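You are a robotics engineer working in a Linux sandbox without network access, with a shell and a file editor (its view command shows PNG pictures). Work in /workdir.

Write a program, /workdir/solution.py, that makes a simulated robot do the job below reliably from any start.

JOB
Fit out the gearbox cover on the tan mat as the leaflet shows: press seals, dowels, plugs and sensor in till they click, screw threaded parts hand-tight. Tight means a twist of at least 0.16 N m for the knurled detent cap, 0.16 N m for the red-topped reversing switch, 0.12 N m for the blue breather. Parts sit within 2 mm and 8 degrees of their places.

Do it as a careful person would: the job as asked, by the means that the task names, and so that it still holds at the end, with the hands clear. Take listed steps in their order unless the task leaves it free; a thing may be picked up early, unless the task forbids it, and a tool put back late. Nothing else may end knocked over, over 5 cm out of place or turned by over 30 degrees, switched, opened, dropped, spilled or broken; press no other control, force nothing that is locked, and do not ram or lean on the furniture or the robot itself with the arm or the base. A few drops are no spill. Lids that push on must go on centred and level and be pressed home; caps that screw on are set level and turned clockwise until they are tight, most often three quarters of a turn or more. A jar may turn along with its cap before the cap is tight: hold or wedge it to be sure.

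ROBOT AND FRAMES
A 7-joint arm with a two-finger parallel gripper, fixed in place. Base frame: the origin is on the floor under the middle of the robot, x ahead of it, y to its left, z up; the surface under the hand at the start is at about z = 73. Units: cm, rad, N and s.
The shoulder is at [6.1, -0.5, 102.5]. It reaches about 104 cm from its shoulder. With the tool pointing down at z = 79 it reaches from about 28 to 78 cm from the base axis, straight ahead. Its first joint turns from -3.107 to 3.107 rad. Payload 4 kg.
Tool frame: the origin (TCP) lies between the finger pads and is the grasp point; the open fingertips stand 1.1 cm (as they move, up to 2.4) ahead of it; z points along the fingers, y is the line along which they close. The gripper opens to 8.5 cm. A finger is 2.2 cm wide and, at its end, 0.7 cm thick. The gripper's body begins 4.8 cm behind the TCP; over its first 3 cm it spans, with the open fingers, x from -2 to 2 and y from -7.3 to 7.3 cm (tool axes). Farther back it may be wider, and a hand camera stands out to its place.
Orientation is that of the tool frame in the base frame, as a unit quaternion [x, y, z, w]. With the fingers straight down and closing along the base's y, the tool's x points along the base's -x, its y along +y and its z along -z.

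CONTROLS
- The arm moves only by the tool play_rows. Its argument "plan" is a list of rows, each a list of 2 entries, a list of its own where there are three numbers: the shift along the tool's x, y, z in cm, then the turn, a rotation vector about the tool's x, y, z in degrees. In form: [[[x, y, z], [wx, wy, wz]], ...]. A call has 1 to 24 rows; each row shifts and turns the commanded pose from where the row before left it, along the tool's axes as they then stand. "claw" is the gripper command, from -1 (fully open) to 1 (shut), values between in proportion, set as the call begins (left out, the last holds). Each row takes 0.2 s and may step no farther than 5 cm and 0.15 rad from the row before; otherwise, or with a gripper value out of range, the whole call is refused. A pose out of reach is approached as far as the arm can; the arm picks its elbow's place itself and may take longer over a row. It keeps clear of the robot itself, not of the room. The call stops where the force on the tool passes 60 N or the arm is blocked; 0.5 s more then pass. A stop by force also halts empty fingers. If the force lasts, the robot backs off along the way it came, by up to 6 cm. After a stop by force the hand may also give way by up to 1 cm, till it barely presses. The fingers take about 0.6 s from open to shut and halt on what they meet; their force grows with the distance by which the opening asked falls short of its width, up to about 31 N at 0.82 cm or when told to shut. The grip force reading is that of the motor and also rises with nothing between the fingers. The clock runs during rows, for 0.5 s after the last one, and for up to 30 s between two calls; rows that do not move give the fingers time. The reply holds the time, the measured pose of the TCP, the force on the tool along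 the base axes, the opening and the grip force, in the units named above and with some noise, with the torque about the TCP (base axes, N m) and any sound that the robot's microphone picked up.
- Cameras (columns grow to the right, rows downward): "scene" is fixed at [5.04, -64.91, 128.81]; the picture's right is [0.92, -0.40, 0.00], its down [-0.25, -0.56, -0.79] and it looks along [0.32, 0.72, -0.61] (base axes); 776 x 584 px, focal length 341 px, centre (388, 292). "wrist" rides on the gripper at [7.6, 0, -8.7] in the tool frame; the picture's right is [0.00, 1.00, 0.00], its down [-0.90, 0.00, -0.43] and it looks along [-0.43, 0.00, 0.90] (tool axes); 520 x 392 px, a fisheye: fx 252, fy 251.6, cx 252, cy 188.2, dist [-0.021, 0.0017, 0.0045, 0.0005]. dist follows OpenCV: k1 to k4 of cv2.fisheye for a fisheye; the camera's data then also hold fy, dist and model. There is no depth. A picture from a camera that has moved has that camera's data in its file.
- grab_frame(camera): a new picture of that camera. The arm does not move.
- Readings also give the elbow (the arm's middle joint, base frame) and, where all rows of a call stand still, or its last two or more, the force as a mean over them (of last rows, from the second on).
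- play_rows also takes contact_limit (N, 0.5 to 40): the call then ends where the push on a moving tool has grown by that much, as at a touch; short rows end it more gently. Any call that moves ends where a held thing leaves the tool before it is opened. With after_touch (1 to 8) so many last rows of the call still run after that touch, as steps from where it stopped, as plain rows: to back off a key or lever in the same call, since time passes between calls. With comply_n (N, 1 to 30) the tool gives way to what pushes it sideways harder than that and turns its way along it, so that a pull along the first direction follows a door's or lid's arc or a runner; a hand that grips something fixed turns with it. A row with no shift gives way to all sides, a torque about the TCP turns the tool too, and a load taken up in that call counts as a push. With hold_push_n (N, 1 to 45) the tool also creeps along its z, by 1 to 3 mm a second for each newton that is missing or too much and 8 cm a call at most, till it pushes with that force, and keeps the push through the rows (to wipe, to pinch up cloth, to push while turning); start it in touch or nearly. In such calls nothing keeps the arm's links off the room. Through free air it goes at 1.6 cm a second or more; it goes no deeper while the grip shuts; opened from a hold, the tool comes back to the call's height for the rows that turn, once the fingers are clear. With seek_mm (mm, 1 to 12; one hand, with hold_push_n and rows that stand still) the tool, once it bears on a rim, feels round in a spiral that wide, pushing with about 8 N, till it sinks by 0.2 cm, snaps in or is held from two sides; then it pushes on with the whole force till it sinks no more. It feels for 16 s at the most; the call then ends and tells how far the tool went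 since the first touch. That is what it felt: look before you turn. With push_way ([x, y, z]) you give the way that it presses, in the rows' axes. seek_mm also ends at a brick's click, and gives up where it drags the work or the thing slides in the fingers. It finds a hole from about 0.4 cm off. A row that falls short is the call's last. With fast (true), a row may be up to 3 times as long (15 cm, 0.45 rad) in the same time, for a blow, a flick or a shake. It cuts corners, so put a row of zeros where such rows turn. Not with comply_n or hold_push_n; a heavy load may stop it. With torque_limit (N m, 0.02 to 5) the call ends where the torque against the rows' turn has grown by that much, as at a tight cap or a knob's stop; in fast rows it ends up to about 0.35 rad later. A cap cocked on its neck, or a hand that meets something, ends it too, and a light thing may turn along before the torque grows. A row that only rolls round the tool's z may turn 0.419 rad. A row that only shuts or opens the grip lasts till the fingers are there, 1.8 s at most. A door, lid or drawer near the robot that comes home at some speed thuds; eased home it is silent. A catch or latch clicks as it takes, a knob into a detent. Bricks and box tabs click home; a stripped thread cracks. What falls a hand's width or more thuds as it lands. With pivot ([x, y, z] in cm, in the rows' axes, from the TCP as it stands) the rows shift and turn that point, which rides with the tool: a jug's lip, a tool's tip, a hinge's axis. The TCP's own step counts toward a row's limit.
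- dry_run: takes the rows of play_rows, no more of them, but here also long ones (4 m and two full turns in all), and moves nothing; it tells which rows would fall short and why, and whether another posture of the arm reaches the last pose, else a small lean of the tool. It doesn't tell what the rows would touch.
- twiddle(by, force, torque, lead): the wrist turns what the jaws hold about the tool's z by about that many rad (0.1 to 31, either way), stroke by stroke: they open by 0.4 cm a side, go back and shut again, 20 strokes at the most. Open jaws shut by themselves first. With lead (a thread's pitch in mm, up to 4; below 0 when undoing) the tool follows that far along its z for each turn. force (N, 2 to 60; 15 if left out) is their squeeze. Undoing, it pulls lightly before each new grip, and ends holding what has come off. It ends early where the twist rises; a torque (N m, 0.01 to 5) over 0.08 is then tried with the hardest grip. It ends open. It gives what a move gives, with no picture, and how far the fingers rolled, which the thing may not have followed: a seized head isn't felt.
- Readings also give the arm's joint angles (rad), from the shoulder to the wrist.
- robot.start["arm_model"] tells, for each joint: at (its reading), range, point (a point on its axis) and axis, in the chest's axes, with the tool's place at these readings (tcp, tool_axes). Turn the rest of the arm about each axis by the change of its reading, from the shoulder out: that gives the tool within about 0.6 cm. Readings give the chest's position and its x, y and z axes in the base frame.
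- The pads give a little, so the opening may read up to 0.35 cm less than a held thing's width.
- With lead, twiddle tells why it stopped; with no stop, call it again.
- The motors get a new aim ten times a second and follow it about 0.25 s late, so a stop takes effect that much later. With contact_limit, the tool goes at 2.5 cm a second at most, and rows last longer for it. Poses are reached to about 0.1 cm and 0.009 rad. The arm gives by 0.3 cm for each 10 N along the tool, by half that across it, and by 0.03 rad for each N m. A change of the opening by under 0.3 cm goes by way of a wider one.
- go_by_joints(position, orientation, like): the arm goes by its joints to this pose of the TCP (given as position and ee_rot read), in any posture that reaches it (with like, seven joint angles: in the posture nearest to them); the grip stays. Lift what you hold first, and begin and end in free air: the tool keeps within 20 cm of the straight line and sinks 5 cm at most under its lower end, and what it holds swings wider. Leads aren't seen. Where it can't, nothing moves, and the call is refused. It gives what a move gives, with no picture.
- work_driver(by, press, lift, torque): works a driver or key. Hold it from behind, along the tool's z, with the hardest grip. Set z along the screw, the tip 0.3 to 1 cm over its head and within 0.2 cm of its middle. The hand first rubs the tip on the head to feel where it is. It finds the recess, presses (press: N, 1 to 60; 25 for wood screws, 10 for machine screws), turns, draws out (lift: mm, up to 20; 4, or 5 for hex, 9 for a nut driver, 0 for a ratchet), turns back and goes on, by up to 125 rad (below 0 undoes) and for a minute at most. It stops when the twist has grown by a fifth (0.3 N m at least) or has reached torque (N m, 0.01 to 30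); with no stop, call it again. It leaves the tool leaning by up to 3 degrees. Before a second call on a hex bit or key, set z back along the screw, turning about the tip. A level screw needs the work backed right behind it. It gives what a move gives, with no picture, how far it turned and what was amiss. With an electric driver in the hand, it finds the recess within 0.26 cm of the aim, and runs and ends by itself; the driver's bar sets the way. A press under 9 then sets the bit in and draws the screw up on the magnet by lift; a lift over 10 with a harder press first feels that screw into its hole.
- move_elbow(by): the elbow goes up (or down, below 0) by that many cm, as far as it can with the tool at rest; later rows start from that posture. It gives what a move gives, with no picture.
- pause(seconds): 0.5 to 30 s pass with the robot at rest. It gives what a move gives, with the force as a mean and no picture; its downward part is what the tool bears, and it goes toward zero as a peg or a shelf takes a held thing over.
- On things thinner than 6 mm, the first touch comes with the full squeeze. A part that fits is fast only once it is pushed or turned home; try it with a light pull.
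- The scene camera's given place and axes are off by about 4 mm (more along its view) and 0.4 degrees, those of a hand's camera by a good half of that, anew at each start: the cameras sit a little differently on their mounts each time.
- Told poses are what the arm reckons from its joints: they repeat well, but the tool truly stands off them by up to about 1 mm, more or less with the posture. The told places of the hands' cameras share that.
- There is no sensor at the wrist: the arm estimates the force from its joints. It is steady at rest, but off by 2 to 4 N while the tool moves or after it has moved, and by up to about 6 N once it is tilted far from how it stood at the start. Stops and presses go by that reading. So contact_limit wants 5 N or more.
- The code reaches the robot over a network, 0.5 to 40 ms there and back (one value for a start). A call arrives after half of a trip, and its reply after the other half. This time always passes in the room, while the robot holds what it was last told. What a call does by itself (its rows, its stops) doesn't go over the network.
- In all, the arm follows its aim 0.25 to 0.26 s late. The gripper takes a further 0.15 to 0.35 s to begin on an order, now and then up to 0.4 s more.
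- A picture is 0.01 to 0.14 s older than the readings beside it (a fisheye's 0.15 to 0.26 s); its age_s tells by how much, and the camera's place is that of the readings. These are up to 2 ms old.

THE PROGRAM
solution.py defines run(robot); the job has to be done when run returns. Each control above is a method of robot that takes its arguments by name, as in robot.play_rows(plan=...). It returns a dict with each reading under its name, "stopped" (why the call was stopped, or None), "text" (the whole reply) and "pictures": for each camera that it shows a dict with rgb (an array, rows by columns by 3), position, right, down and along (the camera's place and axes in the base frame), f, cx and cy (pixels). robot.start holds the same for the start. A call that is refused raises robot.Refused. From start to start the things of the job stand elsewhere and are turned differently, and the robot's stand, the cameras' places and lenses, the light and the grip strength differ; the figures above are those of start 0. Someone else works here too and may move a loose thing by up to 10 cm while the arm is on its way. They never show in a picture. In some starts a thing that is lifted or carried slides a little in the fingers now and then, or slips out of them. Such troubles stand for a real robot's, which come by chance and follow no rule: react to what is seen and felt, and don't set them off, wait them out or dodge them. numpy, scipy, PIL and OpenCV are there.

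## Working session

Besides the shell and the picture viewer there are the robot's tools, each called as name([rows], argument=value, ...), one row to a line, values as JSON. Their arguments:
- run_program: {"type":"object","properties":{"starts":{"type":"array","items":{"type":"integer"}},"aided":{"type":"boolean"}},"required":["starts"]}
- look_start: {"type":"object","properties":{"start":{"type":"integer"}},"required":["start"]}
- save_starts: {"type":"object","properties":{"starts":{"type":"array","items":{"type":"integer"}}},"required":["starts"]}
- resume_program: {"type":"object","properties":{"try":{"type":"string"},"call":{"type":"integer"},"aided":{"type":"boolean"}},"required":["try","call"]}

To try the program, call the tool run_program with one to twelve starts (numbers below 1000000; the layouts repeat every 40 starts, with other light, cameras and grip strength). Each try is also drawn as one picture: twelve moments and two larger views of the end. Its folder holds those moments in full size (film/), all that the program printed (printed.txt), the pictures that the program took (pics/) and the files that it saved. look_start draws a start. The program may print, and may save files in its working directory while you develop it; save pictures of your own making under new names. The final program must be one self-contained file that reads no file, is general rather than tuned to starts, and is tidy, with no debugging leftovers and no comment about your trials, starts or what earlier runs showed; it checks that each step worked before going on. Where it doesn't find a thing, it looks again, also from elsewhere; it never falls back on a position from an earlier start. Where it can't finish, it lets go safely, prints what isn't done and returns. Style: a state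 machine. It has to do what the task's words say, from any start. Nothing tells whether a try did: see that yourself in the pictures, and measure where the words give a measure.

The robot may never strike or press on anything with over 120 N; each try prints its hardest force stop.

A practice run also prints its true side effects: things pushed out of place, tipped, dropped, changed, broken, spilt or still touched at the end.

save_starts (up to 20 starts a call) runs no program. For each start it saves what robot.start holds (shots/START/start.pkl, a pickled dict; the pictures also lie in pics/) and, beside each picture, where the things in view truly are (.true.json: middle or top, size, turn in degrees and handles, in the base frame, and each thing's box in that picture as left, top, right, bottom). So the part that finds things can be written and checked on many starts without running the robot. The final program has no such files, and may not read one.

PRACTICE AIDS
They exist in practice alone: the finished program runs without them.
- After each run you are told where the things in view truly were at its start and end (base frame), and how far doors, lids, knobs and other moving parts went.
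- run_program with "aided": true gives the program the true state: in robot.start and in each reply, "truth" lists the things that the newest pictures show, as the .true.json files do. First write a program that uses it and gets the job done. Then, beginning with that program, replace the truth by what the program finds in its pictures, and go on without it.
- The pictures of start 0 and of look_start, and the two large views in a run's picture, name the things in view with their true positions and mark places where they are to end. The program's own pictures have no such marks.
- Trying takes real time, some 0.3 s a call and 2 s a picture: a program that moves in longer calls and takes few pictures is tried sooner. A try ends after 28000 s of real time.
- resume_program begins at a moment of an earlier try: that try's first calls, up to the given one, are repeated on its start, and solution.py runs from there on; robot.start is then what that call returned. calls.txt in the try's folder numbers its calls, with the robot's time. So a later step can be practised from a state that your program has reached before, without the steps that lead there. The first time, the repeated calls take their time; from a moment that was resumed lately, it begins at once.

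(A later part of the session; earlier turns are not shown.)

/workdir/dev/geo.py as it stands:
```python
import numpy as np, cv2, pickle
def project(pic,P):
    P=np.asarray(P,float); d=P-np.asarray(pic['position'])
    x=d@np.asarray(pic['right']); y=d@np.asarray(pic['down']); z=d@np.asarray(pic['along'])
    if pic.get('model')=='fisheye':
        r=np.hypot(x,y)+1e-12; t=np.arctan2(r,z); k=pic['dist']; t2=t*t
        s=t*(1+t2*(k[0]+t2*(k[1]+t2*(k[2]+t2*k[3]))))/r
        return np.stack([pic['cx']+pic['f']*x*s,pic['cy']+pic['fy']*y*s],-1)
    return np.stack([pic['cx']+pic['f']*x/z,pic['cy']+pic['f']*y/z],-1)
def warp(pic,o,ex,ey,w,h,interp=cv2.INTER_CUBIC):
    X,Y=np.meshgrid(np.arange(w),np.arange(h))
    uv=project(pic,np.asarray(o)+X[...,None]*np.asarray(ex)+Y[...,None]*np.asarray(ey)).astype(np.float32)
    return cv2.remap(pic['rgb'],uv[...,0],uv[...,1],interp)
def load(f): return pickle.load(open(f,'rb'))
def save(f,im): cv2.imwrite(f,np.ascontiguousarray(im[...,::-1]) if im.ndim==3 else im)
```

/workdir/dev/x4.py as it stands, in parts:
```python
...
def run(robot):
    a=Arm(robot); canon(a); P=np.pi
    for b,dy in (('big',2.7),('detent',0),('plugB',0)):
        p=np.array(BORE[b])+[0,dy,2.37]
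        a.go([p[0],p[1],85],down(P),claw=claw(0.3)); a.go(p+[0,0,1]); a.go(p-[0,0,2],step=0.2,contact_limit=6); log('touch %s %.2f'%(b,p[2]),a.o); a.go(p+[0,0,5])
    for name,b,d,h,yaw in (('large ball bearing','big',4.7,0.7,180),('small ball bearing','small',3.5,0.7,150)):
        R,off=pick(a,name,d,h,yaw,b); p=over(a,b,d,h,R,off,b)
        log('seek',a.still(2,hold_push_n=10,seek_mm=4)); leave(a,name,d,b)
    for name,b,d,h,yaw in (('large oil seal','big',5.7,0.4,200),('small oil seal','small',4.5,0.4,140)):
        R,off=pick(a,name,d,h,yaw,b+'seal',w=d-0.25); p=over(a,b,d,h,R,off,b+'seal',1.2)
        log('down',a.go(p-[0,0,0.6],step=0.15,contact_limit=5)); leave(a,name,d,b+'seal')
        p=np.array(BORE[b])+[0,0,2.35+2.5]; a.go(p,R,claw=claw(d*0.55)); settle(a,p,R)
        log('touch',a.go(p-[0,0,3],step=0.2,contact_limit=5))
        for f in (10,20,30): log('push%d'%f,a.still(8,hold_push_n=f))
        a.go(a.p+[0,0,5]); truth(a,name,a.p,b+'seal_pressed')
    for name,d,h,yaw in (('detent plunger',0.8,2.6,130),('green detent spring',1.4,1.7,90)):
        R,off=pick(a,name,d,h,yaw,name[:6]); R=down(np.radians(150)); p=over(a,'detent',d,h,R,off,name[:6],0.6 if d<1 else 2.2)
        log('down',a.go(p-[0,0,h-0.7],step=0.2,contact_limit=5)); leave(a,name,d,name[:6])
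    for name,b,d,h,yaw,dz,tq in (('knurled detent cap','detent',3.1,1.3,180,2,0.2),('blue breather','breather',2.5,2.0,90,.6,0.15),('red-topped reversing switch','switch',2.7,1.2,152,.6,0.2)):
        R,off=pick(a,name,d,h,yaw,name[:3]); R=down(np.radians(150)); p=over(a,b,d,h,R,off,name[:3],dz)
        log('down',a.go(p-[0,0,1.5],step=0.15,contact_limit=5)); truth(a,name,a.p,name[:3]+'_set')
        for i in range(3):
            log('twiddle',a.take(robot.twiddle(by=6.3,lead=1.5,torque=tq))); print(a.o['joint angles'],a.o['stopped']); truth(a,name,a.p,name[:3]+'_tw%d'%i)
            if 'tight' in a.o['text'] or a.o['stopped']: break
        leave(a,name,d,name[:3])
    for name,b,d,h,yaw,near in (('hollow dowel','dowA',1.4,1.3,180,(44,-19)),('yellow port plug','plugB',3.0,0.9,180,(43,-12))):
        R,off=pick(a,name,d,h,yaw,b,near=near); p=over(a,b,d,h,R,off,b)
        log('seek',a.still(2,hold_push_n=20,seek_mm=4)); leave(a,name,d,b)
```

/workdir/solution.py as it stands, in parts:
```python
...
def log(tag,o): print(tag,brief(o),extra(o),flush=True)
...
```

```bash
cd /workdir; cat runs/*7_start3/printed.txt | sed 's/stopped in row \([0-9]*\): the force on the tool changed by as much as was asked; the commanded pose now lies on the row.s line, as far along as the tool got/TOUCH/; s/mean force: [^]]*]//' | grep -v "^STOP TOUCH\| up t" 
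```

```text
canon t8.9 p[44.99, -0.01, 107.97] f[0.5, -0.9, 0.1] tq[0.27, -0.17, -0.14] w8.52 gf0.1 
[-0.021, 0.19, -0.017, 1.536, -0.002, 1.414, 0.005]
touch big 79.32 t13.9 p[57.27, -8.43, 79.28] f[-0.4, 0.0, 1.2] tq[0.15, -0.02, -0.04] w0.29 gf0.1 TOUCH
touch detent 80.92 t19.3 p[62.02, -24.52, 80.9] f[-1.5, 0.5, 0.6] tq[0.12, -0.12, -0.02] w0.29 gf0.1 TOUCH
touch plugB 79.61 t24.5 p[51.13, -12.92, 79.59] f[0.1, -0.5, 0.5] tq[0.11, 0.01, 0.12] w0.29 gf0.1 TOUCH
  truth big_pre [60.9, 5.4, 73.8] -150.0 0 [73.0, 74.5]
big grip t33.2 p[60.89, 5.42, 75.85] f[0.1, -0.9, 0.0] tq[0.17, 0.08, -0.08] w4.68 gf20.8 
big over (rim at 79.79) t39.3 p[57.28, -11.14, 80.42] f[0.3, -1.1, -1.8] tq[0.17, -0.03, 0.08] w4.68 gf21.0 
seek t57.3 p[57.39, -11.19, 79.04] f[-7.0, -3.2, 5.3] tq[0.02, -0.11, -0.2] w4.68 gf20.3  | the tool went since the first touch: [0.07, -0.01, -0.02]
big open t59.1 p[57.44, -11.19, 79.03] f[-1.1, -0.8, -0.8] tq[0.04, -0.17, -0.1] w5.71 gf0.1 
  truth big_end [57.4, -11.2, 77.0] -143.0 0 [76.2, 77.7]
  truth small_pre [39.5, -28.7, 73.7] -177.0 0 [73.0, 74.4]
small grip t67.9 p[39.44, -28.67, 75.94] f[-0.1, 1.3, -1.4] tq[-0.12, -0.02, 0.06] w3.48 gf20.4 
small over (rim at 79.87) t75.4 p[60.5, -18.3, 80.42] f[-0.7, -0.1, -0.4] tq[0.04, -0.15, -0.07] w3.48 gf21.1 
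seek t93.2 p[60.44, -18.44, 79.23] f[10.5, 9.8, 5.7] tq[0.3, 0.12, -0.11] w3.48 gf20.8  | the tool went since the first touch: [-0.08, -0.09, 0.04]
small open t95.1 p[60.43, -18.46, 79.23] f[0.6, 0.1, -0.6] tq[0.11, 0.19, -0.06] w4.51 gf0.1 
  truth small_end [60.6, -18.4, 76.9] -174.0 0 [76.2, 77.6]
  truth bigseal_pre [41.8, 15.9, 73.6] 32.0 0 [73.0, 74.2]
bigseal grip t103.8 p[41.78, 15.91, 75.34] f[0.9, -1.5, -0.6] tq[0.18, 0.21, -0.07] w5.33 gf1.1 
bigseal over (rim at 79.23) t110.6 p[57.27, -11.16, 80.39] f[0.6, -0.4, -1.2] tq[0.07, 0.01, 0.0] w5.52 gf0.0 
down t113.5 p[57.33, -11.18, 78.86] f[-0.6, 0.5, 2.4] tq[0.09, 0.0, 0.11] w5.56 gf1.3 
bigseal open t115.0 p[57.32, -11.2, 78.58] f[-0.1, 0.3, -1.5] tq[-0.09, -0.14, -0.04] w6.76 gf0.1 
  truth bigseal_end [38.0, 13.7, 73.6] 26.0 0 [73.0, 74.2]
touch t121.0 p[57.31, -11.16, 80.03] f[-0.3, 0.3, -0.2] tq[-0.02, -0.02, -0.13] w3.17 gf0.7 TOUCH
push10 t123.1 p[57.35, -11.2, 80.01] f[-1.9, 0.0, 10.4] tq[0.09, 0.21, -0.07] w3.19 gf1.3 
push20 t125.2 p[57.38, -11.24, 80.01] f[-5.3, 1.1, 20.8] tq[0.17, 0.41, -0.06] w3.29 gf2.3 
push30 t127.4 p[57.39, -11.25, 80.0] f[-8.8, 0.7, 30.0] tq[0.27, 0.52, -0.08] w3.29 gf4.1 
STOP stopped in row 2: the held thing left the tool; the commanded pose is now the measured one
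  truth bigseal_pressed [38.0, 13.7, 73.6] 26.0 0 [73.0, 74.2]
  truth smallseal_pre [58.0, -52.1, 73.6] -88.0 0 [73.0, 74.1]
smallseal grip t139.5 p[57.89, -52.03, 75.6] f[1.1, 0.5, -0.2] tq[0.05, 0.18, -0.13] w4.12 gf1.3 
smallseal over (rim at 79.49) t147.2 p[60.41, -18.25, 80.74] f[0.5, -1.0, -0.8] tq[0.32, 0.17, -0.17] w4.12 gf1.4 
down t150.4 p[60.4, -18.23, 79.06] f[0.2, -1.1, 3.0] tq[0.2, 0.15, -0.06] w4.37 gf2.1 
smallseal open t151.7 p[60.4, -18.23, 78.87] f[0.5, -0.7, -0.5] tq[0.15, 0.07, -0.07] w5.56 gf0.1 
  truth smallseal_end [60.5, -18.3, 77.8] -88.0 9 [76.8, 78.8]
touch t157.2 p[60.51, -18.32, 80.43] f[-0.1, 0.0, -0.6] tq[0.0, -0.04, 0.06] w2.44 gf0.0 heard: snap | TOUCH
push10 t159.3 p[60.55, -18.34, 80.41] f[-2.4, 0.7, 10.6] tq[0.09, 0.09, -0.03] w2.48 gf0.1 
push20 t161.4 p[60.54, -18.31, 80.37] f[-5.8, 2.3, 20.3] tq[0.03, 0.19, 0.0] w2.56 gf1.5 
push30 t163.6 p[60.57, -18.28, 80.35] f[-9.0, 3.5, 29.9] tq[-0.04, 0.31, -0.01] w2.64 gf3.6 
STOP stopped in row 2: the held thing left the tool; the commanded pose is now the measured one
  truth smallseal_pressed [60.6, -18.4, 77.5] -88.0 0 [76.9, 78.0]
  truth detent_pre [46.9, -50.2, 74.9] 158.0 0 [73.0, 76.8]
detent grip t171.4 p[46.95, -50.13, 77.88] f[1.3, 0.5, -0.2] tq[0.0, 0.17, -0.09] w0.84 gf20.3 
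detent over (rim at 83.48) t178.4 p[62.18, -24.48, 84.09] f[0.1, -0.6, -1.4] tq[0.21, -0.11, -0.04] w0.84 gf21.1 
down t181.6 p[62.12, -24.62, 81.62] f[1.1, -0.4, -1.0] tq[0.15, -0.04, -0.01] w0.84 gf20.6 
detent open t183.1 p[62.12, -24.61, 81.63] f[1.4, -0.6, -0.9] tq[0.16, 0.04, -0.04] w1.84 gf0.0 
  truth detent_end [62.2, -24.6, 78.1] -179.0 0 [76.2, 80.0]
  truth green _pre [59.1, -36.0, 74.3] 111.0 0 [73.0, 75.6]
green  grip t190.5 p[59.12, -36.01, 77.15] f[-0.4, -0.1, -1.4] tq[-0.15, -0.22, -0.06] w1.44 gf20.9 
green  over (rim at 82.70) t195.2 p[62.1, -24.5, 84.99] f[1.3, -0.9, 0.0] tq[0.3, 0.14, -0.07] w1.44 gf21.2 
down t199.1 p[62.08, -24.52, 81.78] f[1.6, -3.9, -0.4] tq[0.32, -0.14, 0.02] w1.44 gf20.5 
green  open t200.5 p[62.03, -24.43, 81.67] f[0.5, -1.2, -1.3] tq[0.24, 0.05, -0.07] w2.44 gf0.0 
  truth green _end [62.2, -24.6, 78.5] 172.0 0 [77.2, 79.8]
  truth knu_pre [48.3, 8.1, 74.3] 7.0 0 [73.0, 75.7]
knu grip t207.5 p[48.28, 8.13, 76.57] f[0.0, 0.2, -1.2] tq[0.01, -0.04, -0.01] w3.08 gf21.1 
knu over (rim at 82.11) t214.6 p[62.07, -24.52, 84.05] f[-0.4, -0.2, -2.3] tq[0.11, -0.19, -0.11] w3.08 gf21.0 
down t219.1 p[62.13, -24.55, 81.85] f[-0.1, -0.7, -2.5] tq[0.01, -0.1, 0.04] w3.04 gf21.2 TOUCH
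  truth knu_set [62.2, -24.6, 79.6] -18.0 0 [78.3, 81.0]
twiddle t242.3 p[62.11, -24.56, 81.7] f[-0.5, -0.7, -0.6] tq[0.27, -0.06, -0.01] w4.63 gf0.2  | fingers rolled: 6.283 | strokes: 3
[-0.063, 1.025, 0.794, 1.169, -0.707, 1.213, -2.836] None
  truth knu_tw0 [62.2, -24.6, 79.5] -16.0 0 [78.1, 80.8]
twiddle t275.0 p[62.15, -24.57, 81.54] f[1.4, 0.0, 0.4] tq[0.04, 0.21, 0.05] w4.56 gf0.0  | fingers rolled: 6.283 | strokes: 3
[-0.072, 1.026, 0.784, 1.161, -0.702, 1.215, -2.841] None
  truth knu_tw1 [62.2, -24.6, 79.3] -16.0 0 [78.0, 80.7]
twiddle t315.7 p[62.17, -24.53, 81.4] f[0.0, 0.2, -0.7] tq[-0.02, 0.0, -0.15] w4.56 gf0.1  | fingers rolled: 5.62 | strokes: 4 | stopped: the twist at the wrist rose to the torque asked for
[-0.166, 0.976, 0.548, 1.154, -0.496, 1.141, -1.871] the twist at the wrist rose to the torque asked for
  truth knu_tw2 [62.2, -24.6, 79.2] -14.0 0 [77.8, 80.5]
knu open t317.3 p[62.17, -24.53, 81.4] f[0.0, 0.3, -0.6] tq[-0.03, 0.0, -0.15] w4.15 gf0.1 
  truth knu_end [62.2, -24.6, 79.2] -14.0 0 [77.8, 80.5]
  truth blu_pre [62.5, -43.4, 74.7] -16.0 0 [73.0, 76.4]
blu grip t324.6 p[62.48, -43.39, 77.4] f[-0.8, -0.6, -0.3] tq[0.15, -0.09, 0.07] w2.48 gf20.9 
blu over (rim at 82.68) t330.9 p[58.32, -29.71, 83.33] f[0.1, 0.0, -0.8] tq[0.1, -0.01, -0.11] w2.48 gf20.7 
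down t334.2 p[58.31, -29.75, 81.97] f[1.2, -0.1, 0.2] tq[0.01, 0.08, 0.03] w2.48 gf21.2 TOUCH
  truth blu_set [58.4, -29.8, 79.3] 43.0 0 [77.6, 81.0]
twiddle t356.5 p[58.37, -29.8, 81.85] f[0.2, -0.3, -0.6] tq[0.14, 0.02, 0.04] w3.76 gf0.1  | fingers rolled: 6.301 | strokes: 3
[-0.157, 1.012, 0.808, 1.203, -0.717, 1.215, -2.717] None
  truth blu_tw0 [58.4, -29.8, 79.1] 44.0 0 [77.4, 80.8]
twiddle t388.3 p[58.32, -29.78, 81.74] f[0.9, -0.1, 0.0] tq[0.11, 0.05, -0.05] w3.76 gf0.0  | fingers rolled: 6.301 | strokes: 3
[-0.157, 1.005, 0.799, 1.218, -0.714, 1.197, -2.73] None
  truth blu_tw1 [58.4, -29.8, 79.0] 44.0 0 [77.3, 80.7]
twiddle t427.9 p[58.3, -29.78, 81.62] f[-0.4, 0.5, -0.5] tq[0.0, -0.12, -0.08] w3.76 gf0.1  | fingers rolled: 5.62 | strokes: 4 | stopped: the twist at the wrist rose to the torque asked for
[-0.271, 0.944, 0.539, 1.213, -0.499, 1.112, -1.702] the twist at the wrist rose to the torque asked for
  truth blu_tw2 [58.4, -29.8, 78.8] 49.0 0 [77.1, 80.5]
blu open t429.7 p[58.3, -29.78, 81.62] f[-0.5, 0.3, -0.5] tq[0.01, -0.13, -0.09] w3.64 gf0.0 
  truth blu_end [58.4, -29.8, 78.8] 49.0 0 [77.1, 80.5]
  truth red_pre [44.6, -38.3, 74.6] 152.0 0 [73.0, 76.3]
red grip t438.1 p[44.57, -38.32, 76.51] f[0.3, -0.3, 0.2] tq[0.07, 0.0, -0.13] w2.68 gf20.4 
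red over (rim at 81.12) t444.1 p[51.94, -31.09, 81.7] f[1.1, -0.9, -0.8] tq[0.11, 0.08, 0.06] w2.68 gf21.0 
down t446.8 p[51.97, -31.19, 80.66] f[0.7, -1.5, -0.8] tq[0.18, 0.07, 0.04] w2.68 gf21.1 TOUCH
  truth red_set [52.0, -31.2, 78.8] 150.0 0 [77.2, 80.5]
twiddle t469.2 p[51.9, -31.11, 80.49] f[0.3, 0.5, -0.3] tq[0.02, -0.15, 0.04] w4.12 gf0.0  | fingers rolled: 6.301 | strokes: 3
[-0.152, 0.953, 0.843, 1.445, -0.754, 1.082, -2.541] None
  truth red_tw0 [52.0, -31.2, 78.7] 149.0 0 [77.0, 80.3]
twiddle t501.0 p[51.88, -31.08, 80.34] f[0.6, 0.4, -0.7] tq[0.06, -0.11, -0.07] w4.12 gf0.1  | fingers rolled: 6.301 | strokes: 3
[-0.143, 0.962, 0.857, 1.443, -0.757, 1.086, -2.559] None
  truth red_tw1 [52.0, -31.2, 78.5] 148.0 0 [76.9, 80.2]
twiddle t540.5 p[51.87, -31.18, 80.19] f[0.3, -1.0, -0.3] tq[0.2, 0.02, -0.1] w4.12 gf0.1  | fingers rolled: 5.672 | strokes: 4 | stopped: the twist at the wrist rose to the torque asked for
[-0.279, 0.883, 0.574, 1.436, -0.517, 0.977, -1.506] the twist at the wrist rose to the torque asked for
  truth red_tw2 [52.0, -31.2, 78.4] 157.0 0 [76.7, 80.0]
red open t542.0 p[51.86, -31.18, 80.19] f[0.4, -0.9, -0.2] tq[0.19, 0.03, -0.09] w3.72 gf0.1 
  truth red_end [52.0, -31.2, 78.4] 157.0 0 [76.7, 80.0]
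  truth dowA_pre [44.5, -19.1, 74.1] -15.0 0 [73.0, 75.2]
dowA grip t553.4 p[44.51, -19.18, 76.78] f[1.6, -0.5, 1.4] tq[0.24, 0.09, -0.06] w1.40 gf20.8 
dowA over (rim at 81.10) t557.3 p[51.3, -7.22, 81.83] f[1.1, 0.0, -0.9] tq[0.2, 0.09, -0.06] w1.40 gf20.8 
seek t561.4 p[51.45, -7.29, 79.72] f[0.6, 0.6, -0.9] tq[-0.03, 0.13, 0.18] w1.36 gf21.0  | the tool went since the first touch: [0.09, -0.06, -1.02] | stopped in row 2: it sank and bears again, or is held from two sides; the commanded pose is now the measured one
dowA open t563.0 p[51.45, -7.29, 79.72] f[0.9, 0.7, -0.8] tq[-0.04, 0.13, 0.1] w2.40 gf0.1 
  truth dowA_end [51.4, -7.3, 77.7] -13.0 1 [76.6, 78.9]
  truth plugB_pre [43.3, -12.1, 73.8] -59.0 0 [73.0, 74.7]
plugB grip t571.0 p[43.35, -12.05, 76.18] f[0.5, -0.4, -0.8] tq[0.1, 0.0, -0.09] w2.95 gf21.3 
plugB over (rim at 80.43) t575.0 p[51.18, -12.91, 81.03] f[1.0, -0.2, 0.0] tq[0.14, 0.1, -0.12] w2.95 gf20.4 
seek t583.9 p[51.26, -12.97, 79.55] f[1.6, -0.8, 1.2] tq[-0.02, 0.09, -0.14] w2.95 gf20.8  | the tool went since the first touch: [0.03, 0.0, -0.11] | heard: snap | stopped in row 2: it sank and bears again, or is held from two sides; the commanded pose is now the measured one
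plugB open t585.4 p[51.26, -12.96, 79.55] f[1.2, -0.3, 0.1] tq[-0.03, 0.08, -0.09] w4.04 gf0.1 
  truth plugB_end [51.2, -13.0, 77.3] -59.0 0 [76.4, 78.1]
```

```bash
cd /workdir
grep "bigseal" runs/007_start3/printed.txt | cut -c1-200; cd dev; python3 - <<'E'
from geo import *
for f in ('../runs/006_start3/pre_large_oil_seal.pkl','../runs/006_start3/hand_large_oil_seal.pkl','../runs/007_start3/bigseal_pre.pkl','../runs/007_start3/bigseal_over.pkl'):
    d=load(f); print(f,d['p'],[t['centre'] for t in d['truth'] if t['name']=='large oil seal'])
tags='big_over big_end smallseal_over smallseal_end smallseal_pressed detent_over detent_end green _over green _end knu_over knu_end blu_end red_over red_end dowA_end plugB_end'.replace('green _','green#_').split()
ims=[load('../runs/007_start3/%s.pkl'%t.replace('#',' '))['pic']['rgb'][90:310,110:400] for t in tags]
ims=[cv2.resize(i,None,fx=1.3,fy=1.3,interpolation=cv2.INTER_CUBIC) for i in ims]
save('../pics/a.png',np.vstack([np.hstack(ims[i:i+4]) for i in (0,4,8,12)]))
E
```

```text
  truth bigseal_pre [41.8, 15.9, 73.6] 32.0 0 [73.0, 74.2]
bigseal grip t103.8 p[41.78, 15.91, 75.34] f[0.9, -1.5, -0.6] tq[0.18, 0.21, -0.07] w5.33 gf1.1 mean force: [0.95, -1.21, -0.42]
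bigseal up t106.2 p[37.66, 14.26, 86.01] f[0.1, -1.0, -0.4] tq[0.33, -0.01, -0.01] w5.56 gf0.0 heard: thud
bigseal over (rim at 79.23) t110.6 p[57.27, -11.16, 80.39] f[0.6, -0.4, -1.2] tq[0.07, 0.01, 0.0] w5.52 gf0.0 
bigseal open t115.0 p[57.32, -11.2, 78.58] f[-0.1, 0.3, -1.5] tq[-0.09, -0.14, -0.04] w6.76 gf0.1 mean force: [-0.17, 0.31, -0.56]
  truth bigseal_end [38.0, 13.7, 73.6] 26.0 0 [73.0, 74.2]
  truth bigseal_pressed [38.0, 13.7, 73.6] 26.0 0 [73.0, 74.2]
../runs/006_start3/pre_large_oil_seal.pkl [41.82 15.89 79.47] [[38.8, 10.9, 73.6]]
../runs/006_start3/hand_large_oil_seal.pkl [41.78 15.93 83.51] [[38.8, 10.9, 73.6]]
../runs/007_start3/bigseal_pre.pkl [41.69 15.96 80.33] [[41.8, 15.9, 73.6]]
../runs/007_start3/bigseal_over.pkl [ 57.27 -11.16  80.39] [[38.0, 13.7, 73.6]]
```

View /workdir/pics/a.png

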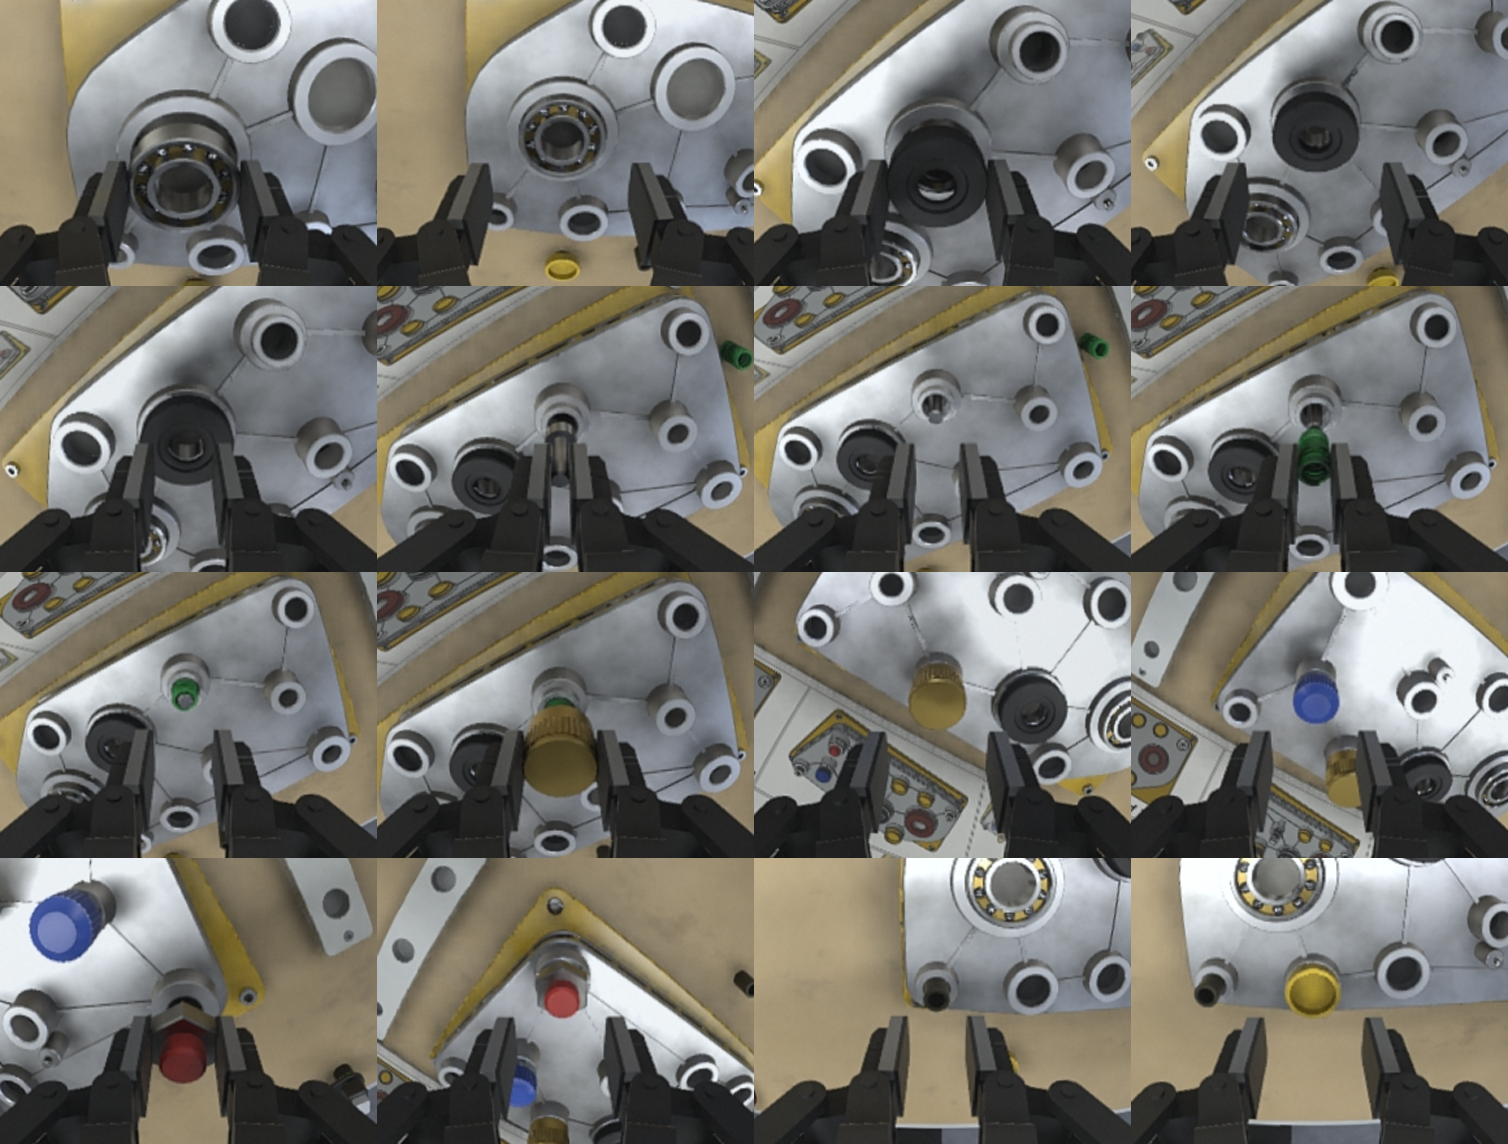

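```bash
cd /workdir/dev; cat > cf.py <<'E'
from geo import *
import json,time
c,B=load('ba3.pkl')
# cover frame: X towards leaflet, Y left
best=[]
for a in np.arange(-2.5,0,0.01):
    R=np.array([[np.cos(np.radians(a)),np.sin(np.radians(a))],[-np.sin(np.radians(a)),np.cos(np.radians(a))]])
    q=(B[:,:2]-B[0,:2])@R.T
    best.append((abs(np.exp(2j*np.pi*q[:,0]/0.1).mean())+abs(np.exp(2j*np.pi*q[:,1]/0.1).mean()),abs(np.exp(2j*np.pi*q[:,0]/0.2).mean())+abs(np.exp(2j*np.pi*q[:,1]/0.2).mean()),a))
print(sorted(best)[-3:], sorted(best,key=lambda b:b[1])[-3:])
for a in (-1.0,sorted(best)[-1][2]):
    R=np.array([[np.cos(np.radians(a)),np.sin(np.radians(a))],[-np.sin(np.radians(a)),np.cos(np.radians(a))]])
    q=(B[:,:2]-(B[5,:2]+B[6,:2])/2)@R.T
    print(a,np.round(q,2).tolist())
for s in range(40):
    T=[t for t in json.load(open(f'../shots/{s}/pics/000_scene.true.json'))['things'] if t['size'][0]<10 and 'planet' not in t['name']]
    P=np.array([t['centre'][:2] for t in T]); m=P.mean(0); r=np.hypot(P[:,0]-6.1,P[:,1]+.5)
    print(s,np.round(m),'az %.0f'%np.degrees(np.arctan2(m[1],m[0]-6)),'far:',[(t['name'].split()[-1][:5],int(x)) for t,x in zip(T,r) if x>71.5])
E
python3 cf.py
```

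```text
[(np.float64(1.2391073178973748), np.float64(1.492801796521452), np.float64(-0.03000000000005265)), (np.float64(1.2552801517808336), np.float64(1.4919676227082057), np.float64(-0.020000000000052864)), (np.float64(1.2650894562409567), np.float64(1.4890412871308447), np.float64(-0.010000000000053078))] [(np.float64(1.2166487065682452), np.float64(1.4915442310255158), np.float64(-0.04000000000005244)), (np.float64(1.2552801517808336), np.float64(1.4919676227082057), np.float64(-0.020000000000052864)), (np.float64(1.2391073178973748), np.float64(1.492801796521452), np.float64(-0.03000000000005265))]
-1.0 [[0.05, 8.79], [3.36, 1.65], [6.28, 6.29], [-6.1, 6.88], [-5.21, 1.71], [-6.01, 12.58], [6.01, -12.58], [5.07, -4.5], [1.39, -9.77], [-4.98, -11.27], [-1.72, -3.62]]
-0.010000000000053078 [[0.21, 8.78], [3.39, 1.59], [6.39, 6.18], [-5.98, 6.98], [-5.18, 1.8], [-5.79, 12.68], [5.79, -12.68], [5.0, -4.59], [1.22, -9.79], [-5.17, -11.18], [-1.78, -3.59]]
0 [56. 18.] az 19 far: [('plung', 81), ('seal', 73), ('breat', 82)]
1 [46.  2.] az 3 far: []
2 [45. 25.] az 33 far: [('plung', 79)]
3 [ 51. -21.] az -25 far: [('seal', 73), ('plug', 74)]
4 [51. 21.] az 25 far: [('beari', 74), ('switc', 74)]
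5 [56. 15.] az 17 far: [('switc', 80), ('breat', 82)]
6 [58. 19.] az 20 far: [('senso', 79), ('switc', 88)]
7 [62. 12.] az 12 far: [('beari', 73), ('plung', 83), ('dowel', 82)]
8 [ 29. -52.] az -66 far: [('beari', 86)]
9 [46. 34.] az 41 far: [('seal', 75), ('cap', 76)]
10 [51. 34.] az 37 far: [('beari', 84), ('plug', 72), ('switc', 78), ('breat', 73)]
11 [37. 21.] az 35 far: []
12 [58.  8.] az 8 far: [('seal', 76), ('plug', 82)]
13 [60. 26.] az 26 far: [('plung', 73), ('seal', 86), ('seal', 78), ('dowel', 81), ('plug', 72), ('breat', 72)]
14 [52. 14.] az 17 far: [('senso', 82)]
15 [49. 18.] az 23 far: [('plung', 73), ('seal', 74), ('seal', 76)]
16 [46. 24.] az 31 far: [('beari', 74)]
17 [46. 27.] az 35 far: []
18 [55. 27.] az 29 far: [('beari', 89), ('plung', 73), ('seal', 74), ('breat', 81)]
19 [61. 20.] az 20 far: [('beari', 75), ('beari', 91), ('dowel', 74)]
20 [49. 24.] az 29 far: [('seal', 71), ('switc', 78)]
21 [49. 22.] az 27 far: [('seal', 77)]
22 [51. 19.] az 22 far: [('senso', 86)]
23 [48. 32.] az 37 far: [('beari', 81), ('senso', 74), ('breat', 80)]
24 [51. 16.] az 19 far: [('senso', 74), ('switc', 84), ('breat', 73)]
25 [45. 22.] az 30 far: []
26 [52. 31.] az 34 far: [('beari', 79), ('switc', 86)]
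27 [43. 27.] az 37 far: []
28 [47. 32.] az 38 far: []
29 [54. 20.] az 22 far: [('plung', 79), ('seal', 73), ('cap', 75)]
30 [42. 27.] az 37 far: [('breat', 75)]
31 [50. 18.] az 23 far: [('seal', 79), ('breat', 71)]
32 [48. 23.] az 28 far: [('senso', 76)]
33 [52. 35.] az 37 far: [('plung', 83), ('seal', 77), ('cap', 83), ('breat', 84)]
34 [50. 36.] az 39 far: [('plung', 75), ('plug', 76)]
35 [52. 32.] az 35 far: [('beari', 78), ('plug', 79), ('switc', 81)]
36 [50. 35.] az 39 far: [('beari', 82), ('beari', 86), ('plung', 72)]
37 [54. 35.] az 36 far: [('beari', 82), ('dowel', 72), ('cap', 86), ('switc', 79)]
38 [53. 34.] az 36 far: [('seal', 80), ('seal', 82), ('plug', 72), ('switc', 72)]
39 [55. 15.] az 17 far: [('seal', 78), ('breat', 82)]
```

```bash
cd /workdir
mkdir -p src; cat > src/10_base.py <<'E'
"""Fit out the gearbox cover in the order of its leaflet.

Units are cm, rad and N. The cover's frame has its origin midway between the dowel
bores, x towards the leaflet and y to the left; heights are those of the base frame.
"""
from collections import namedtuple

import cv2
import numpy as np
from scipy.ndimage import map_coordinates
from scipy.optimize import least_squares
from scipy.spatial.transform import Rotation

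TABLE = 73.0
UP = np.array([0.0, 0.0, 1.0])

Bore = namedtuple("Bore", "x y rim radius boss")
BORES = {
    "large": Bore(0.2, 8.8, 76.94, 2.41, 3.0),
    "small": Bore(3.4, 1.6, 76.94, 1.81, 2.4),
    "detent": Bore(5.0, -4.6, 78.54, 0.79, 1.5),
    "vent": Bore(1.2, -9.8, 78.23, 0.65, 1.2),
    "switch": Bore(-5.2, -11.2, 77.62, 0.85, 1.6),
    "sensor": Bore(-1.8, -3.6, 78.02, 0.85, 1.4),
    "dowel 1": Bore(-5.8, 12.7, 77.33, 0.73, 1.3),
    "dowel 2": Bore(5.8, -12.7, 77.33, 0.73, 1.3),
    "port 1": Bore(6.4, 6.2, 77.23, 1.07, 1.6),
    "port 2": Bore(-6.0, 7.0, 77.23, 1.07, 1.6),
    "port 3": Bore(-5.2, 1.8, 77.23, 1.07, 1.6),
}


# ---------------------------------------------------------------- geometry

def wrap(angle):
    return (angle + np.pi) % (2 * np.pi) - np.pi


def turn_z(angle):
    c, s = np.cos(angle), np.sin(angle)
    return np.array([[c, -s, 0.0], [s, c, 0.0], [0.0, 0.0, 1.0]])


def flat(angle):
    return np.array([np.cos(angle), np.sin(angle), 0.0])


def at_height(point, z):
    return np.array([point[0], point[1], z], float)


def ring(count):
    angles = np.linspace(0, 2 * np.pi, count, endpoint=False)
    return np.stack([np.cos(angles), np.sin(angles), 0 * angles], 1)


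def box_points(xs, ys, zs, step):
    """A grid of points that fills a box."""
    axes = [np.linspace(a, b, int(abs(b - a) / step) + 2) for a, b in (xs, ys, zs)]
    return np.stack(np.meshgrid(*axes), -1).reshape(-1, 3)


class Frame:
    """A level frame: a place on the floor plan and a turn about the vertical."""

    def __init__(self, x, y, angle):
        self.origin, self.angle, self.axes = np.array([x, y, 0.0]), angle, turn_z(angle)

    def to_base(self, points):
        return np.asarray(points, float) @ self.axes.T + self.origin

    def to_local(self, points):
        return (np.asarray(points, float) - self.origin) @ self.axes


# ---------------------------------------------------------------- the arm

SHOULDER = np.array([6.1, -0.5, 102.5])
WRIST_TO_TCP = 30.95
ARM_SPAN = (30.0, 72.0)
MAX_SWIVEL = 2.6
FULL_OPENING = 8.5

# Heading is the direction in which the hand camera stands off the tool's axis;
# tilt swings the fingers towards that side, about the line along which they close.
Pose = namedtuple("Pose", "point heading tilt")


def tool_axes(heading, tilt):
    lean = Rotation.from_euler("y", tilt).as_matrix()
    return turn_z(heading) @ np.diag([1.0, -1.0, -1.0]) @ lean


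def bearing_of(point):
    return np.arctan2(point[1] - SHOULDER[1], point[0] - SHOULDER[0])


def reachable(pose):
    wrist = pose.point - WRIST_TO_TCP * tool_axes(pose.heading, pose.tilt)[:, 2]
    return (ARM_SPAN[0] < np.linalg.norm(wrist - SHOULDER) < ARM_SPAN[1]
            and abs(pose.heading - bearing_of(wrist)) < MAX_SWIVEL)


def fingertip(opening):
    """How far the fingertips stand ahead of the TCP."""
    return np.sqrt(32.5 - (opening / 2 - 0.63) ** 2) - 3.3


def between(a, b, share):
    return Pose(*(u + (v - u) * share for u, v in zip(a, b)))


def shifted(pose, shift):
    return pose._replace(point=pose.point + shift)


class Arm:
    """Moves the tool through poses and keeps the newest readings."""

    STILL = [[0.0, 0.0, 0.0], [0.0, 0.0, 0.0]]

    def __init__(self, robot):
        self.robot = robot
        self.sounds = []
        self.read(robot.start)

    def read(self, reply):
        self.reply = reply
        self.point = np.array(reply["position"], float)
        self.axes = Rotation.from_quat(reply["ee_rot"]).as_matrix()
        self.opening = reply["grip_width"]
        self.joints = reply["joint angles"]
        self.stopped = reply["stopped"]
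        self.sounds += [line for line in reply["text"].split("\n") if line.startswith("heard")]
        heading = np.arctan2(self.axes[0, 1], -self.axes[1, 1])
        expected = bearing_of(self.point) + self.joints[6]
        heading = expected + wrap(heading - expected)
        tilt = np.arctan2(self.axes[:, 2] @ flat(heading), -self.axes[2, 2])
        self.pose = Pose(self.point, heading, tilt)

    def heard(self, *words):
        return any(word in sound for sound in self.sounds for word in words)

    def play(self, rows, opening=None, **options):
        if opening is not None:
            options["claw"] = float(np.clip(1 - 2 * opening / FULL_OPENING, -1, 1))
        for first in range(0, len(rows), 24):
            self.read(self.robot.play_rows(plan=rows[first:first + 24], **options))
            if self.stopped:
                return False
        return True

    def wait(self, rows=1, **options):
        return self.play([self.STILL] * rows, **options)

    def go(self, *poses, step=4.5, rest=0, **options):
        """Straight lines through the poses; False if the call was stopped."""
        rows, last, point, axes = [], self.pose, self.point, self.axes
        for pose in poses:
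            turn = np.hypot(pose.heading - last.heading, pose.tilt - last.tilt)
            count = int(max(np.linalg.norm(pose.point - last.point) / step, turn / 0.125)) + 1
            for i in range(1, count + 1):
                via = between(last, pose, i / count)
                ahead = tool_axes(via.heading, via.tilt)
                spin = Rotation.from_matrix(axes.T @ ahead).as_rotvec()
                spin *= min(1.0, 0.148 / (np.linalg.norm(spin) + 1e-9))
                rows.append([(axes.T @ (via.point - point)).tolist(), np.degrees(spin).tolist()])
                point, axes = via.point, axes @ Rotation.from_rotvec(spin).as_matrix()
            last = pose
        return self.play(rows + [self.STILL] * rest, **options)

    def settle(self, pose, within=0.05):
        """Works off what friction leaves of a move."""
        for _ in range(3):
            if np.linalg.norm((self.point - pose.point)[:2]) < within:
                break
            self.go(pose)

    def unfold(self, point):
        """To a point in free air, with the elbow up and the wrist joint in mid-range."""
        heading = bearing_of(point)
        self.read(self.robot.go_by_joints(
            position=[float(v) for v in point],
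            orientation=Rotation.from_matrix(tool_axes(heading, 0)).as_quat().tolist(),
            like=[float(heading), 0.3, 0.0, 1.5, 0.0, 1.3, 0.0]))


# ---------------------------------------------------------------- the hand camera

def finger_boxes(opening):
    """The gripper's moving parts as (x, y, z) ranges in the tool frame."""
    half, tip = opening / 2, fingertip(opening)
    for side in (-1, 1):
        for wide, inner, outer, low, high in ((1.1, 0.0, 0.7, 0.0, 3.8),
                                              (1.1, 0.7, 1.35, 0.65, 2.0),
                                              (1.35, 0.7, 2.0, 1.9, 3.2),
                                              (1.9, 0.3, 3.1, 3.2, 5.6)):
            yield (-wide, wide), (side * (half + inner), side * (half + outer)), (tip - high, tip - low)


class View:
    """One picture of the hand camera. The mount is its shift and turn from the told place."""

    def __init__(self, picture, arm, mount):
        self.picture = picture
        self.rgb = np.asarray(picture["rgb"], np.float32)
        self.grey = np.log(cv2.GaussianBlur(self.rgb.mean(2), (0, 0), 0.6) + 12)
        self.tool = arm.point, arm.axes
        self.opening = arm.opening
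        self.remount(mount)
        self.free = self.unblocked()

    def remount(self, mount):
        told = np.stack([self.picture[key] for key in ("right", "down", "along")], 1)
        self.eye = self.picture["position"] + told @ mount[:3]
        self.axes = told @ Rotation.from_rotvec(mount[3:]).as_matrix()

    def lens(self, angle):
        k, square = self.picture["dist"], angle * angle
        return 1 + square * (k[0] + square * (k[1] + square * (k[2] + square * k[3])))

    def project(self, points):
        p, pic = (points - self.eye) @ self.axes, self.picture
        off = np.hypot(p[..., 0], p[..., 1]) + 1e-9
        angle = np.minimum(np.arctan2(off, p[..., 2]), 1.5)
        scale = angle * self.lens(angle) / off
        return np.stack([pic["cx"] + pic["f"] * scale * p[..., 0],
                         pic["cy"] + pic["fy"] * scale * p[..., 1]], -1)

    def rays(self, pixels):
        pic = self.picture
        x, y = (pixels[..., 0] - pic["cx"]) / pic["f"], (pixels[..., 1] - pic["cy"]) / pic["fy"]
        angle = bent = np.hypot(x, y) + 1e-9
        for _ in range(3):
            angle = bent / self.lens(angle)
        scale = np.sin(angle) / bent
        return np.stack([x * scale, y * scale, np.cos(angle)], -1) @ self.axes.T

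    def on_level(self, pixels, z):
        rays = self.rays(pixels)
        return self.eye + rays * ((z - self.eye[2]) / np.minimum(rays[..., 2], -1e-3))[..., None]

    def unblocked(self):
        """The pixels that show neither the gripper nor the lens's dark rim."""
        rows, columns = self.grey.shape
        free = np.zeros((rows, columns), np.uint8)
        cv2.circle(free, (int(self.picture["cx"]), int(self.picture["cy"])), 258, 1, -1)
        free[[0, -1]] = free[:, [0, -1]] = 0
        point, axes = self.tool
        links = [((-2.0, 2.0), (y, y + 2.5), (-9.0, -4.0)) for y in (-7.5, -5.0, 2.5, 5.0)]
        links.append(((-2.0, 2.0), (-2.5, 2.5), (-9.0, -4.6)))
        for box in links + list(finger_boxes(self.opening)):
            pixels = self.project(point + box_points(*box, 2.0) @ axes.T)
            cv2.fillConvexPoly(free, cv2.convexHull(pixels.round().astype(np.int32)), 0)
        return cv2.erode(free, np.ones((5, 5), np.uint8)).astype(np.float32)

    def sees(self, pixels):
        return sample(self.free, pixels) > 0.99


def sample(image, pixels):
    """Bilinear values of an image at an array of pixel places."""
    shape, count = pixels.shape[:-1], pixels[..., 0].size
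    grid = np.zeros((count // 1024 + 1, 1024, 2), np.float32)
    grid.reshape(-1, 2)[:count] = pixels.reshape(-1, 2)
    values = cv2.remap(image, grid, None, cv2.INTER_LINEAR)
    return values.reshape(-1, *image.shape[2:])[:count].reshape(shape + image.shape[2:])


# ---------------------------------------------------------------- finding the cover

def bore_centre(cover, name):
    bore = BORES[name]
    return cover.to_base([bore.x, bore.y, bore.rim])


def search_cover(view):
    """Matches the pattern of dark bores; gives the best frame and its score."""
    cell, half = 0.25, 220
    corner = view.on_level(np.array([view.picture["cx"], view.picture["cy"] - 30]), 77.4)[:2] - half * cell
    x, y = np.meshgrid(*(corner[:, None] + cell * np.arange(2 * half)))
    maps = {}
    for name, bore in BORES.items():
        pixels = view.project(np.stack([x, y, 0 * x + bore.rim], -1))
        grey, seen = sample(view.grey, pixels), view.sees(pixels)
        sides = []
        for way in ring(8):
            grid = np.zeros((41, 41), np.float32)
            for radius, sign in ((bore.radius + 0.25, 1), (bore.radius - 0.4, -1)):
                column, row = (20 + way[:2] * radius / cell).round().astype(int)
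                grid[row, column] += sign
            sides.append(cv2.filter2D(grey, -1, grid))
        contrast = np.sort(sides, 0)[:3].mean(0)
        maps[name] = np.clip(contrast / (0.15 if bore.radius > 1.5 else 0.35), 0, 1) * seen
    maps = {name: cv2.dilate(m.astype(np.float32), np.ones((3, 3))) + 0.2 * m.astype(np.float32)
            for name, m in maps.items()}
    best = (-1.0, None)
    for angle in np.radians(np.arange(-180, 180, 1.5)):
        total = np.zeros((2 * half - 120,) * 2, np.float32)
        for name, bore in BORES.items():
            column, row = (60 + turn_z(angle)[:2, :2] @ [bore.x, bore.y] / cell).round().astype(int)
            total += maps[name][row:row + len(total), column:column + len(total)]
        _, score, _, place = cv2.minMaxLoc(total)
        if score > best[0]:
            best = (score, Frame(*(corner + (np.array(place) + 60) * cell), angle))
    return best[1], best[0] / (1.2 * len(BORES))


def rim_pixels(view, centre, radius, reach):
    """Where a bore's dark inside meets its bright rim, within reach of the expected circle."""
    ways, radii = ring(32), radius + np.linspace(-reach, reach, 25)
    pixels = view.project(centre + ways[:, None] * radii[:, None])
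    slope = np.gradient(np.exp(sample(view.grey, pixels)), axis=1)
    peak = slope.max(1, keepdims=True)
    weight = np.clip(slope - 0.6 * peak, 0, None) + 1e-9
    good = (view.sees(pixels).all(1) & (peak[:, 0] > 0.35 * np.median(peak))
            & (peak[:, 0] > 0) & (abs(slope.argmax(1) - 12) < 12))
    found = (weight * radii).sum(1) / weight.sum(1)
    return view.project(centre + ways * found[:, None])[good]


def rim_misfit(view, pixels, centre, radius):
    """Distances in pixels of rim points from a circle; blur may widen all of them alike."""
    off = np.linalg.norm(view.on_level(pixels, centre[2]) - centre, axis=1) - radius
    return (off - 0.8 * off.mean()) * view.picture["f"] / np.linalg.norm(centre - view.eye)


def fit_cover(views, cover, mount):
    """Refines the cover's frame and the camera's mount together."""
    values = np.r_[cover.origin[:2], cover.angle, mount]
    spread = np.r_[[0.3] * 3, [0.004] * 3]

    def apply(values):
        for view in views:
            view.remount(values[3:])
        return Frame(*values[:3])

    def misfit(values):
        frame = apply(values)
        parts = [rim_misfit(view, pixels, bore_centre(frame, name), BORES[name].radius)
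                 for view, name, pixels in rims]
        return np.concatenate(parts + [values[3:] / spread])

    for reach in (0.6, 0.45, 0.3, 0.2):
        frame = apply(values)
        rims = [(view, name, rim_pixels(view, bore_centre(frame, name), bore.radius, reach))
                for view in views for name, bore in BORES.items()]
        rims = [rim for rim in rims if len(rim[2]) >= 26]
        if len(rims) < 5:
            return cover, mount, np.inf
        fit = least_squares(misfit, values, loss="soft_l1", f_scale=0.3,
                            x_scale=np.r_[0.1, 0.1, 0.01, spread], max_nfev=15)
        values = fit.x
    return apply(values), values[3:], np.median(abs(fit.fun))


def find_bore(view, centre, radius):
    """The middle of an empty bore near where it is expected, or None."""
    found = centre.copy()
    for reach in (0.35, 0.2):
        pixels = rim_pixels(view, found, radius, reach)
        if len(pixels) < 18:
            return None
        fit = least_squares(lambda xy: rim_misfit(view, pixels, at_height(xy, centre[2]), radius),
                            found[:2], loss="soft_l1", f_scale=0.3)
        found = at_height(fit.x, centre[2])
    good = np.median(abs(fit.fun)) < 0.45 and np.linalg.norm(found - centre) < 0.35
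    return found if good else None
E
cat > dev/t1.py <<'E'
import sys,pickle,json,time
exec(open('/workdir/src/10_base.py').read())
class FakeR:
    def __init__(s,st): s.start=st
for s in range(40):
    st=pickle.load(open(f'/workdir/shots/{s}/start.pkl','rb'))
    a=Arm(FakeR(st)); v=View(st['pictures']['wrist'],a,np.zeros(6))
    t=time.time(); f,sc=search_cover(v); t=time.time()-t
    print(s,np.round(f.origin[:2],1),round(np.degrees(f.angle),1),round(sc,2),'%.1fs'%t,end=' | ' if s%2==0 else '\n')
    if s==3: cv2.imwrite('/workdir/pics/a.png',(v.rgb*(0.5+0.5*v.free[...,None])+np.array([60,0,0])*(1-v.free[...,None]))[...,::-1])
E
python3 dev/t1.py
```

```text
0 [57.7 22.4] 45.0 0.96 1.1s | 1 [52.2 -0. ] 0.0 1.0 1.0s
2 [50.8 29.6] 45.0 1.0 1.1s | 3 [ 56.9 -20. ] 0.0 0.99 1.0s
4 [58.2 22.6] 45.0 0.77 1.1s | 5 [57.9 22.9] 43.5 0.39 1.1s
6 [64.7 23.2] 46.5 0.36 1.0s | 7 [61.7 19.2] 45.0 0.81 1.0s
8 [ 37.  -57.9] -45.0 0.71 1.1s | 9 [50.5 36.7] 45.0 0.71 1.1s
10 [10.7 73.6] 18.0 0.33 1.1s | 11 [47.4 25.8] 43.5 0.98 1.1s
12 [61.6  9.9] 0.0 0.45 1.1s | 13 [68.4 26.1] 45.0 0.54 1.0s
14 [54.7 19.1] 45.0 1.0 1.1s | 15 [54.5 19. ] 45.0 1.0 1.0s
16 [51.  29.7] 43.5 0.64 1.1s | 17 [57.5 29.6] 45.0 1.0 1.1s
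18 [60.8 25.6] 45.0 0.77 1.1s | 19 [65.6 22.9] 46.5 0.33 1.1s
20 [54.3 26.3] 45.0 0.91 1.1s | 21 [56.6 15.1] -1.5 0.31 1.1s
22 [57.7 22.4] 45.0 0.91 1.1s | 23 [54.7 32.9] 45.0 0.87 1.1s
24 [54.6 19.3] 45.0 1.0 1.1s | 25 [47.1 26.1] 45.0 0.9 1.1s
26 [27.4 63.4] -132.0 0.25 1.1s | 27 [21.8 46.3] -130.5 0.26 1.1s
28 [58.1 29.4] 45.0 1.0 1.1s | 29 [58.  22.4] 45.0 0.99 1.1s
30 [43.9 30. ] 45.0 0.51 1.1s | 31 [61.7 18.7] 45.0 0.72 1.1s
32 [54.7 26.1] 43.5 0.36 1.1s | 33 [58.  36.7] 45.0 0.6 1.0s
34 [57.8 36.3] 45.0 0.99 1.1s | 35 [58.3 29.7] 45.0 0.91 1.1s
36 [57.7 36.5] 45.0 1.0 1.1s | 37 [54.7 40.3] 45.0 0.73 1.0s
38 [ 7.4 78. ] 19.5 0.29 1.0s | 39 [61.3 18.6] 43.5 0.36 1.0s[ WARN:0@4.608] global loadsave.cpp:1063 imwrite_ Unsupported depth image for selected encoder is fallbacked to CV_8U.
```

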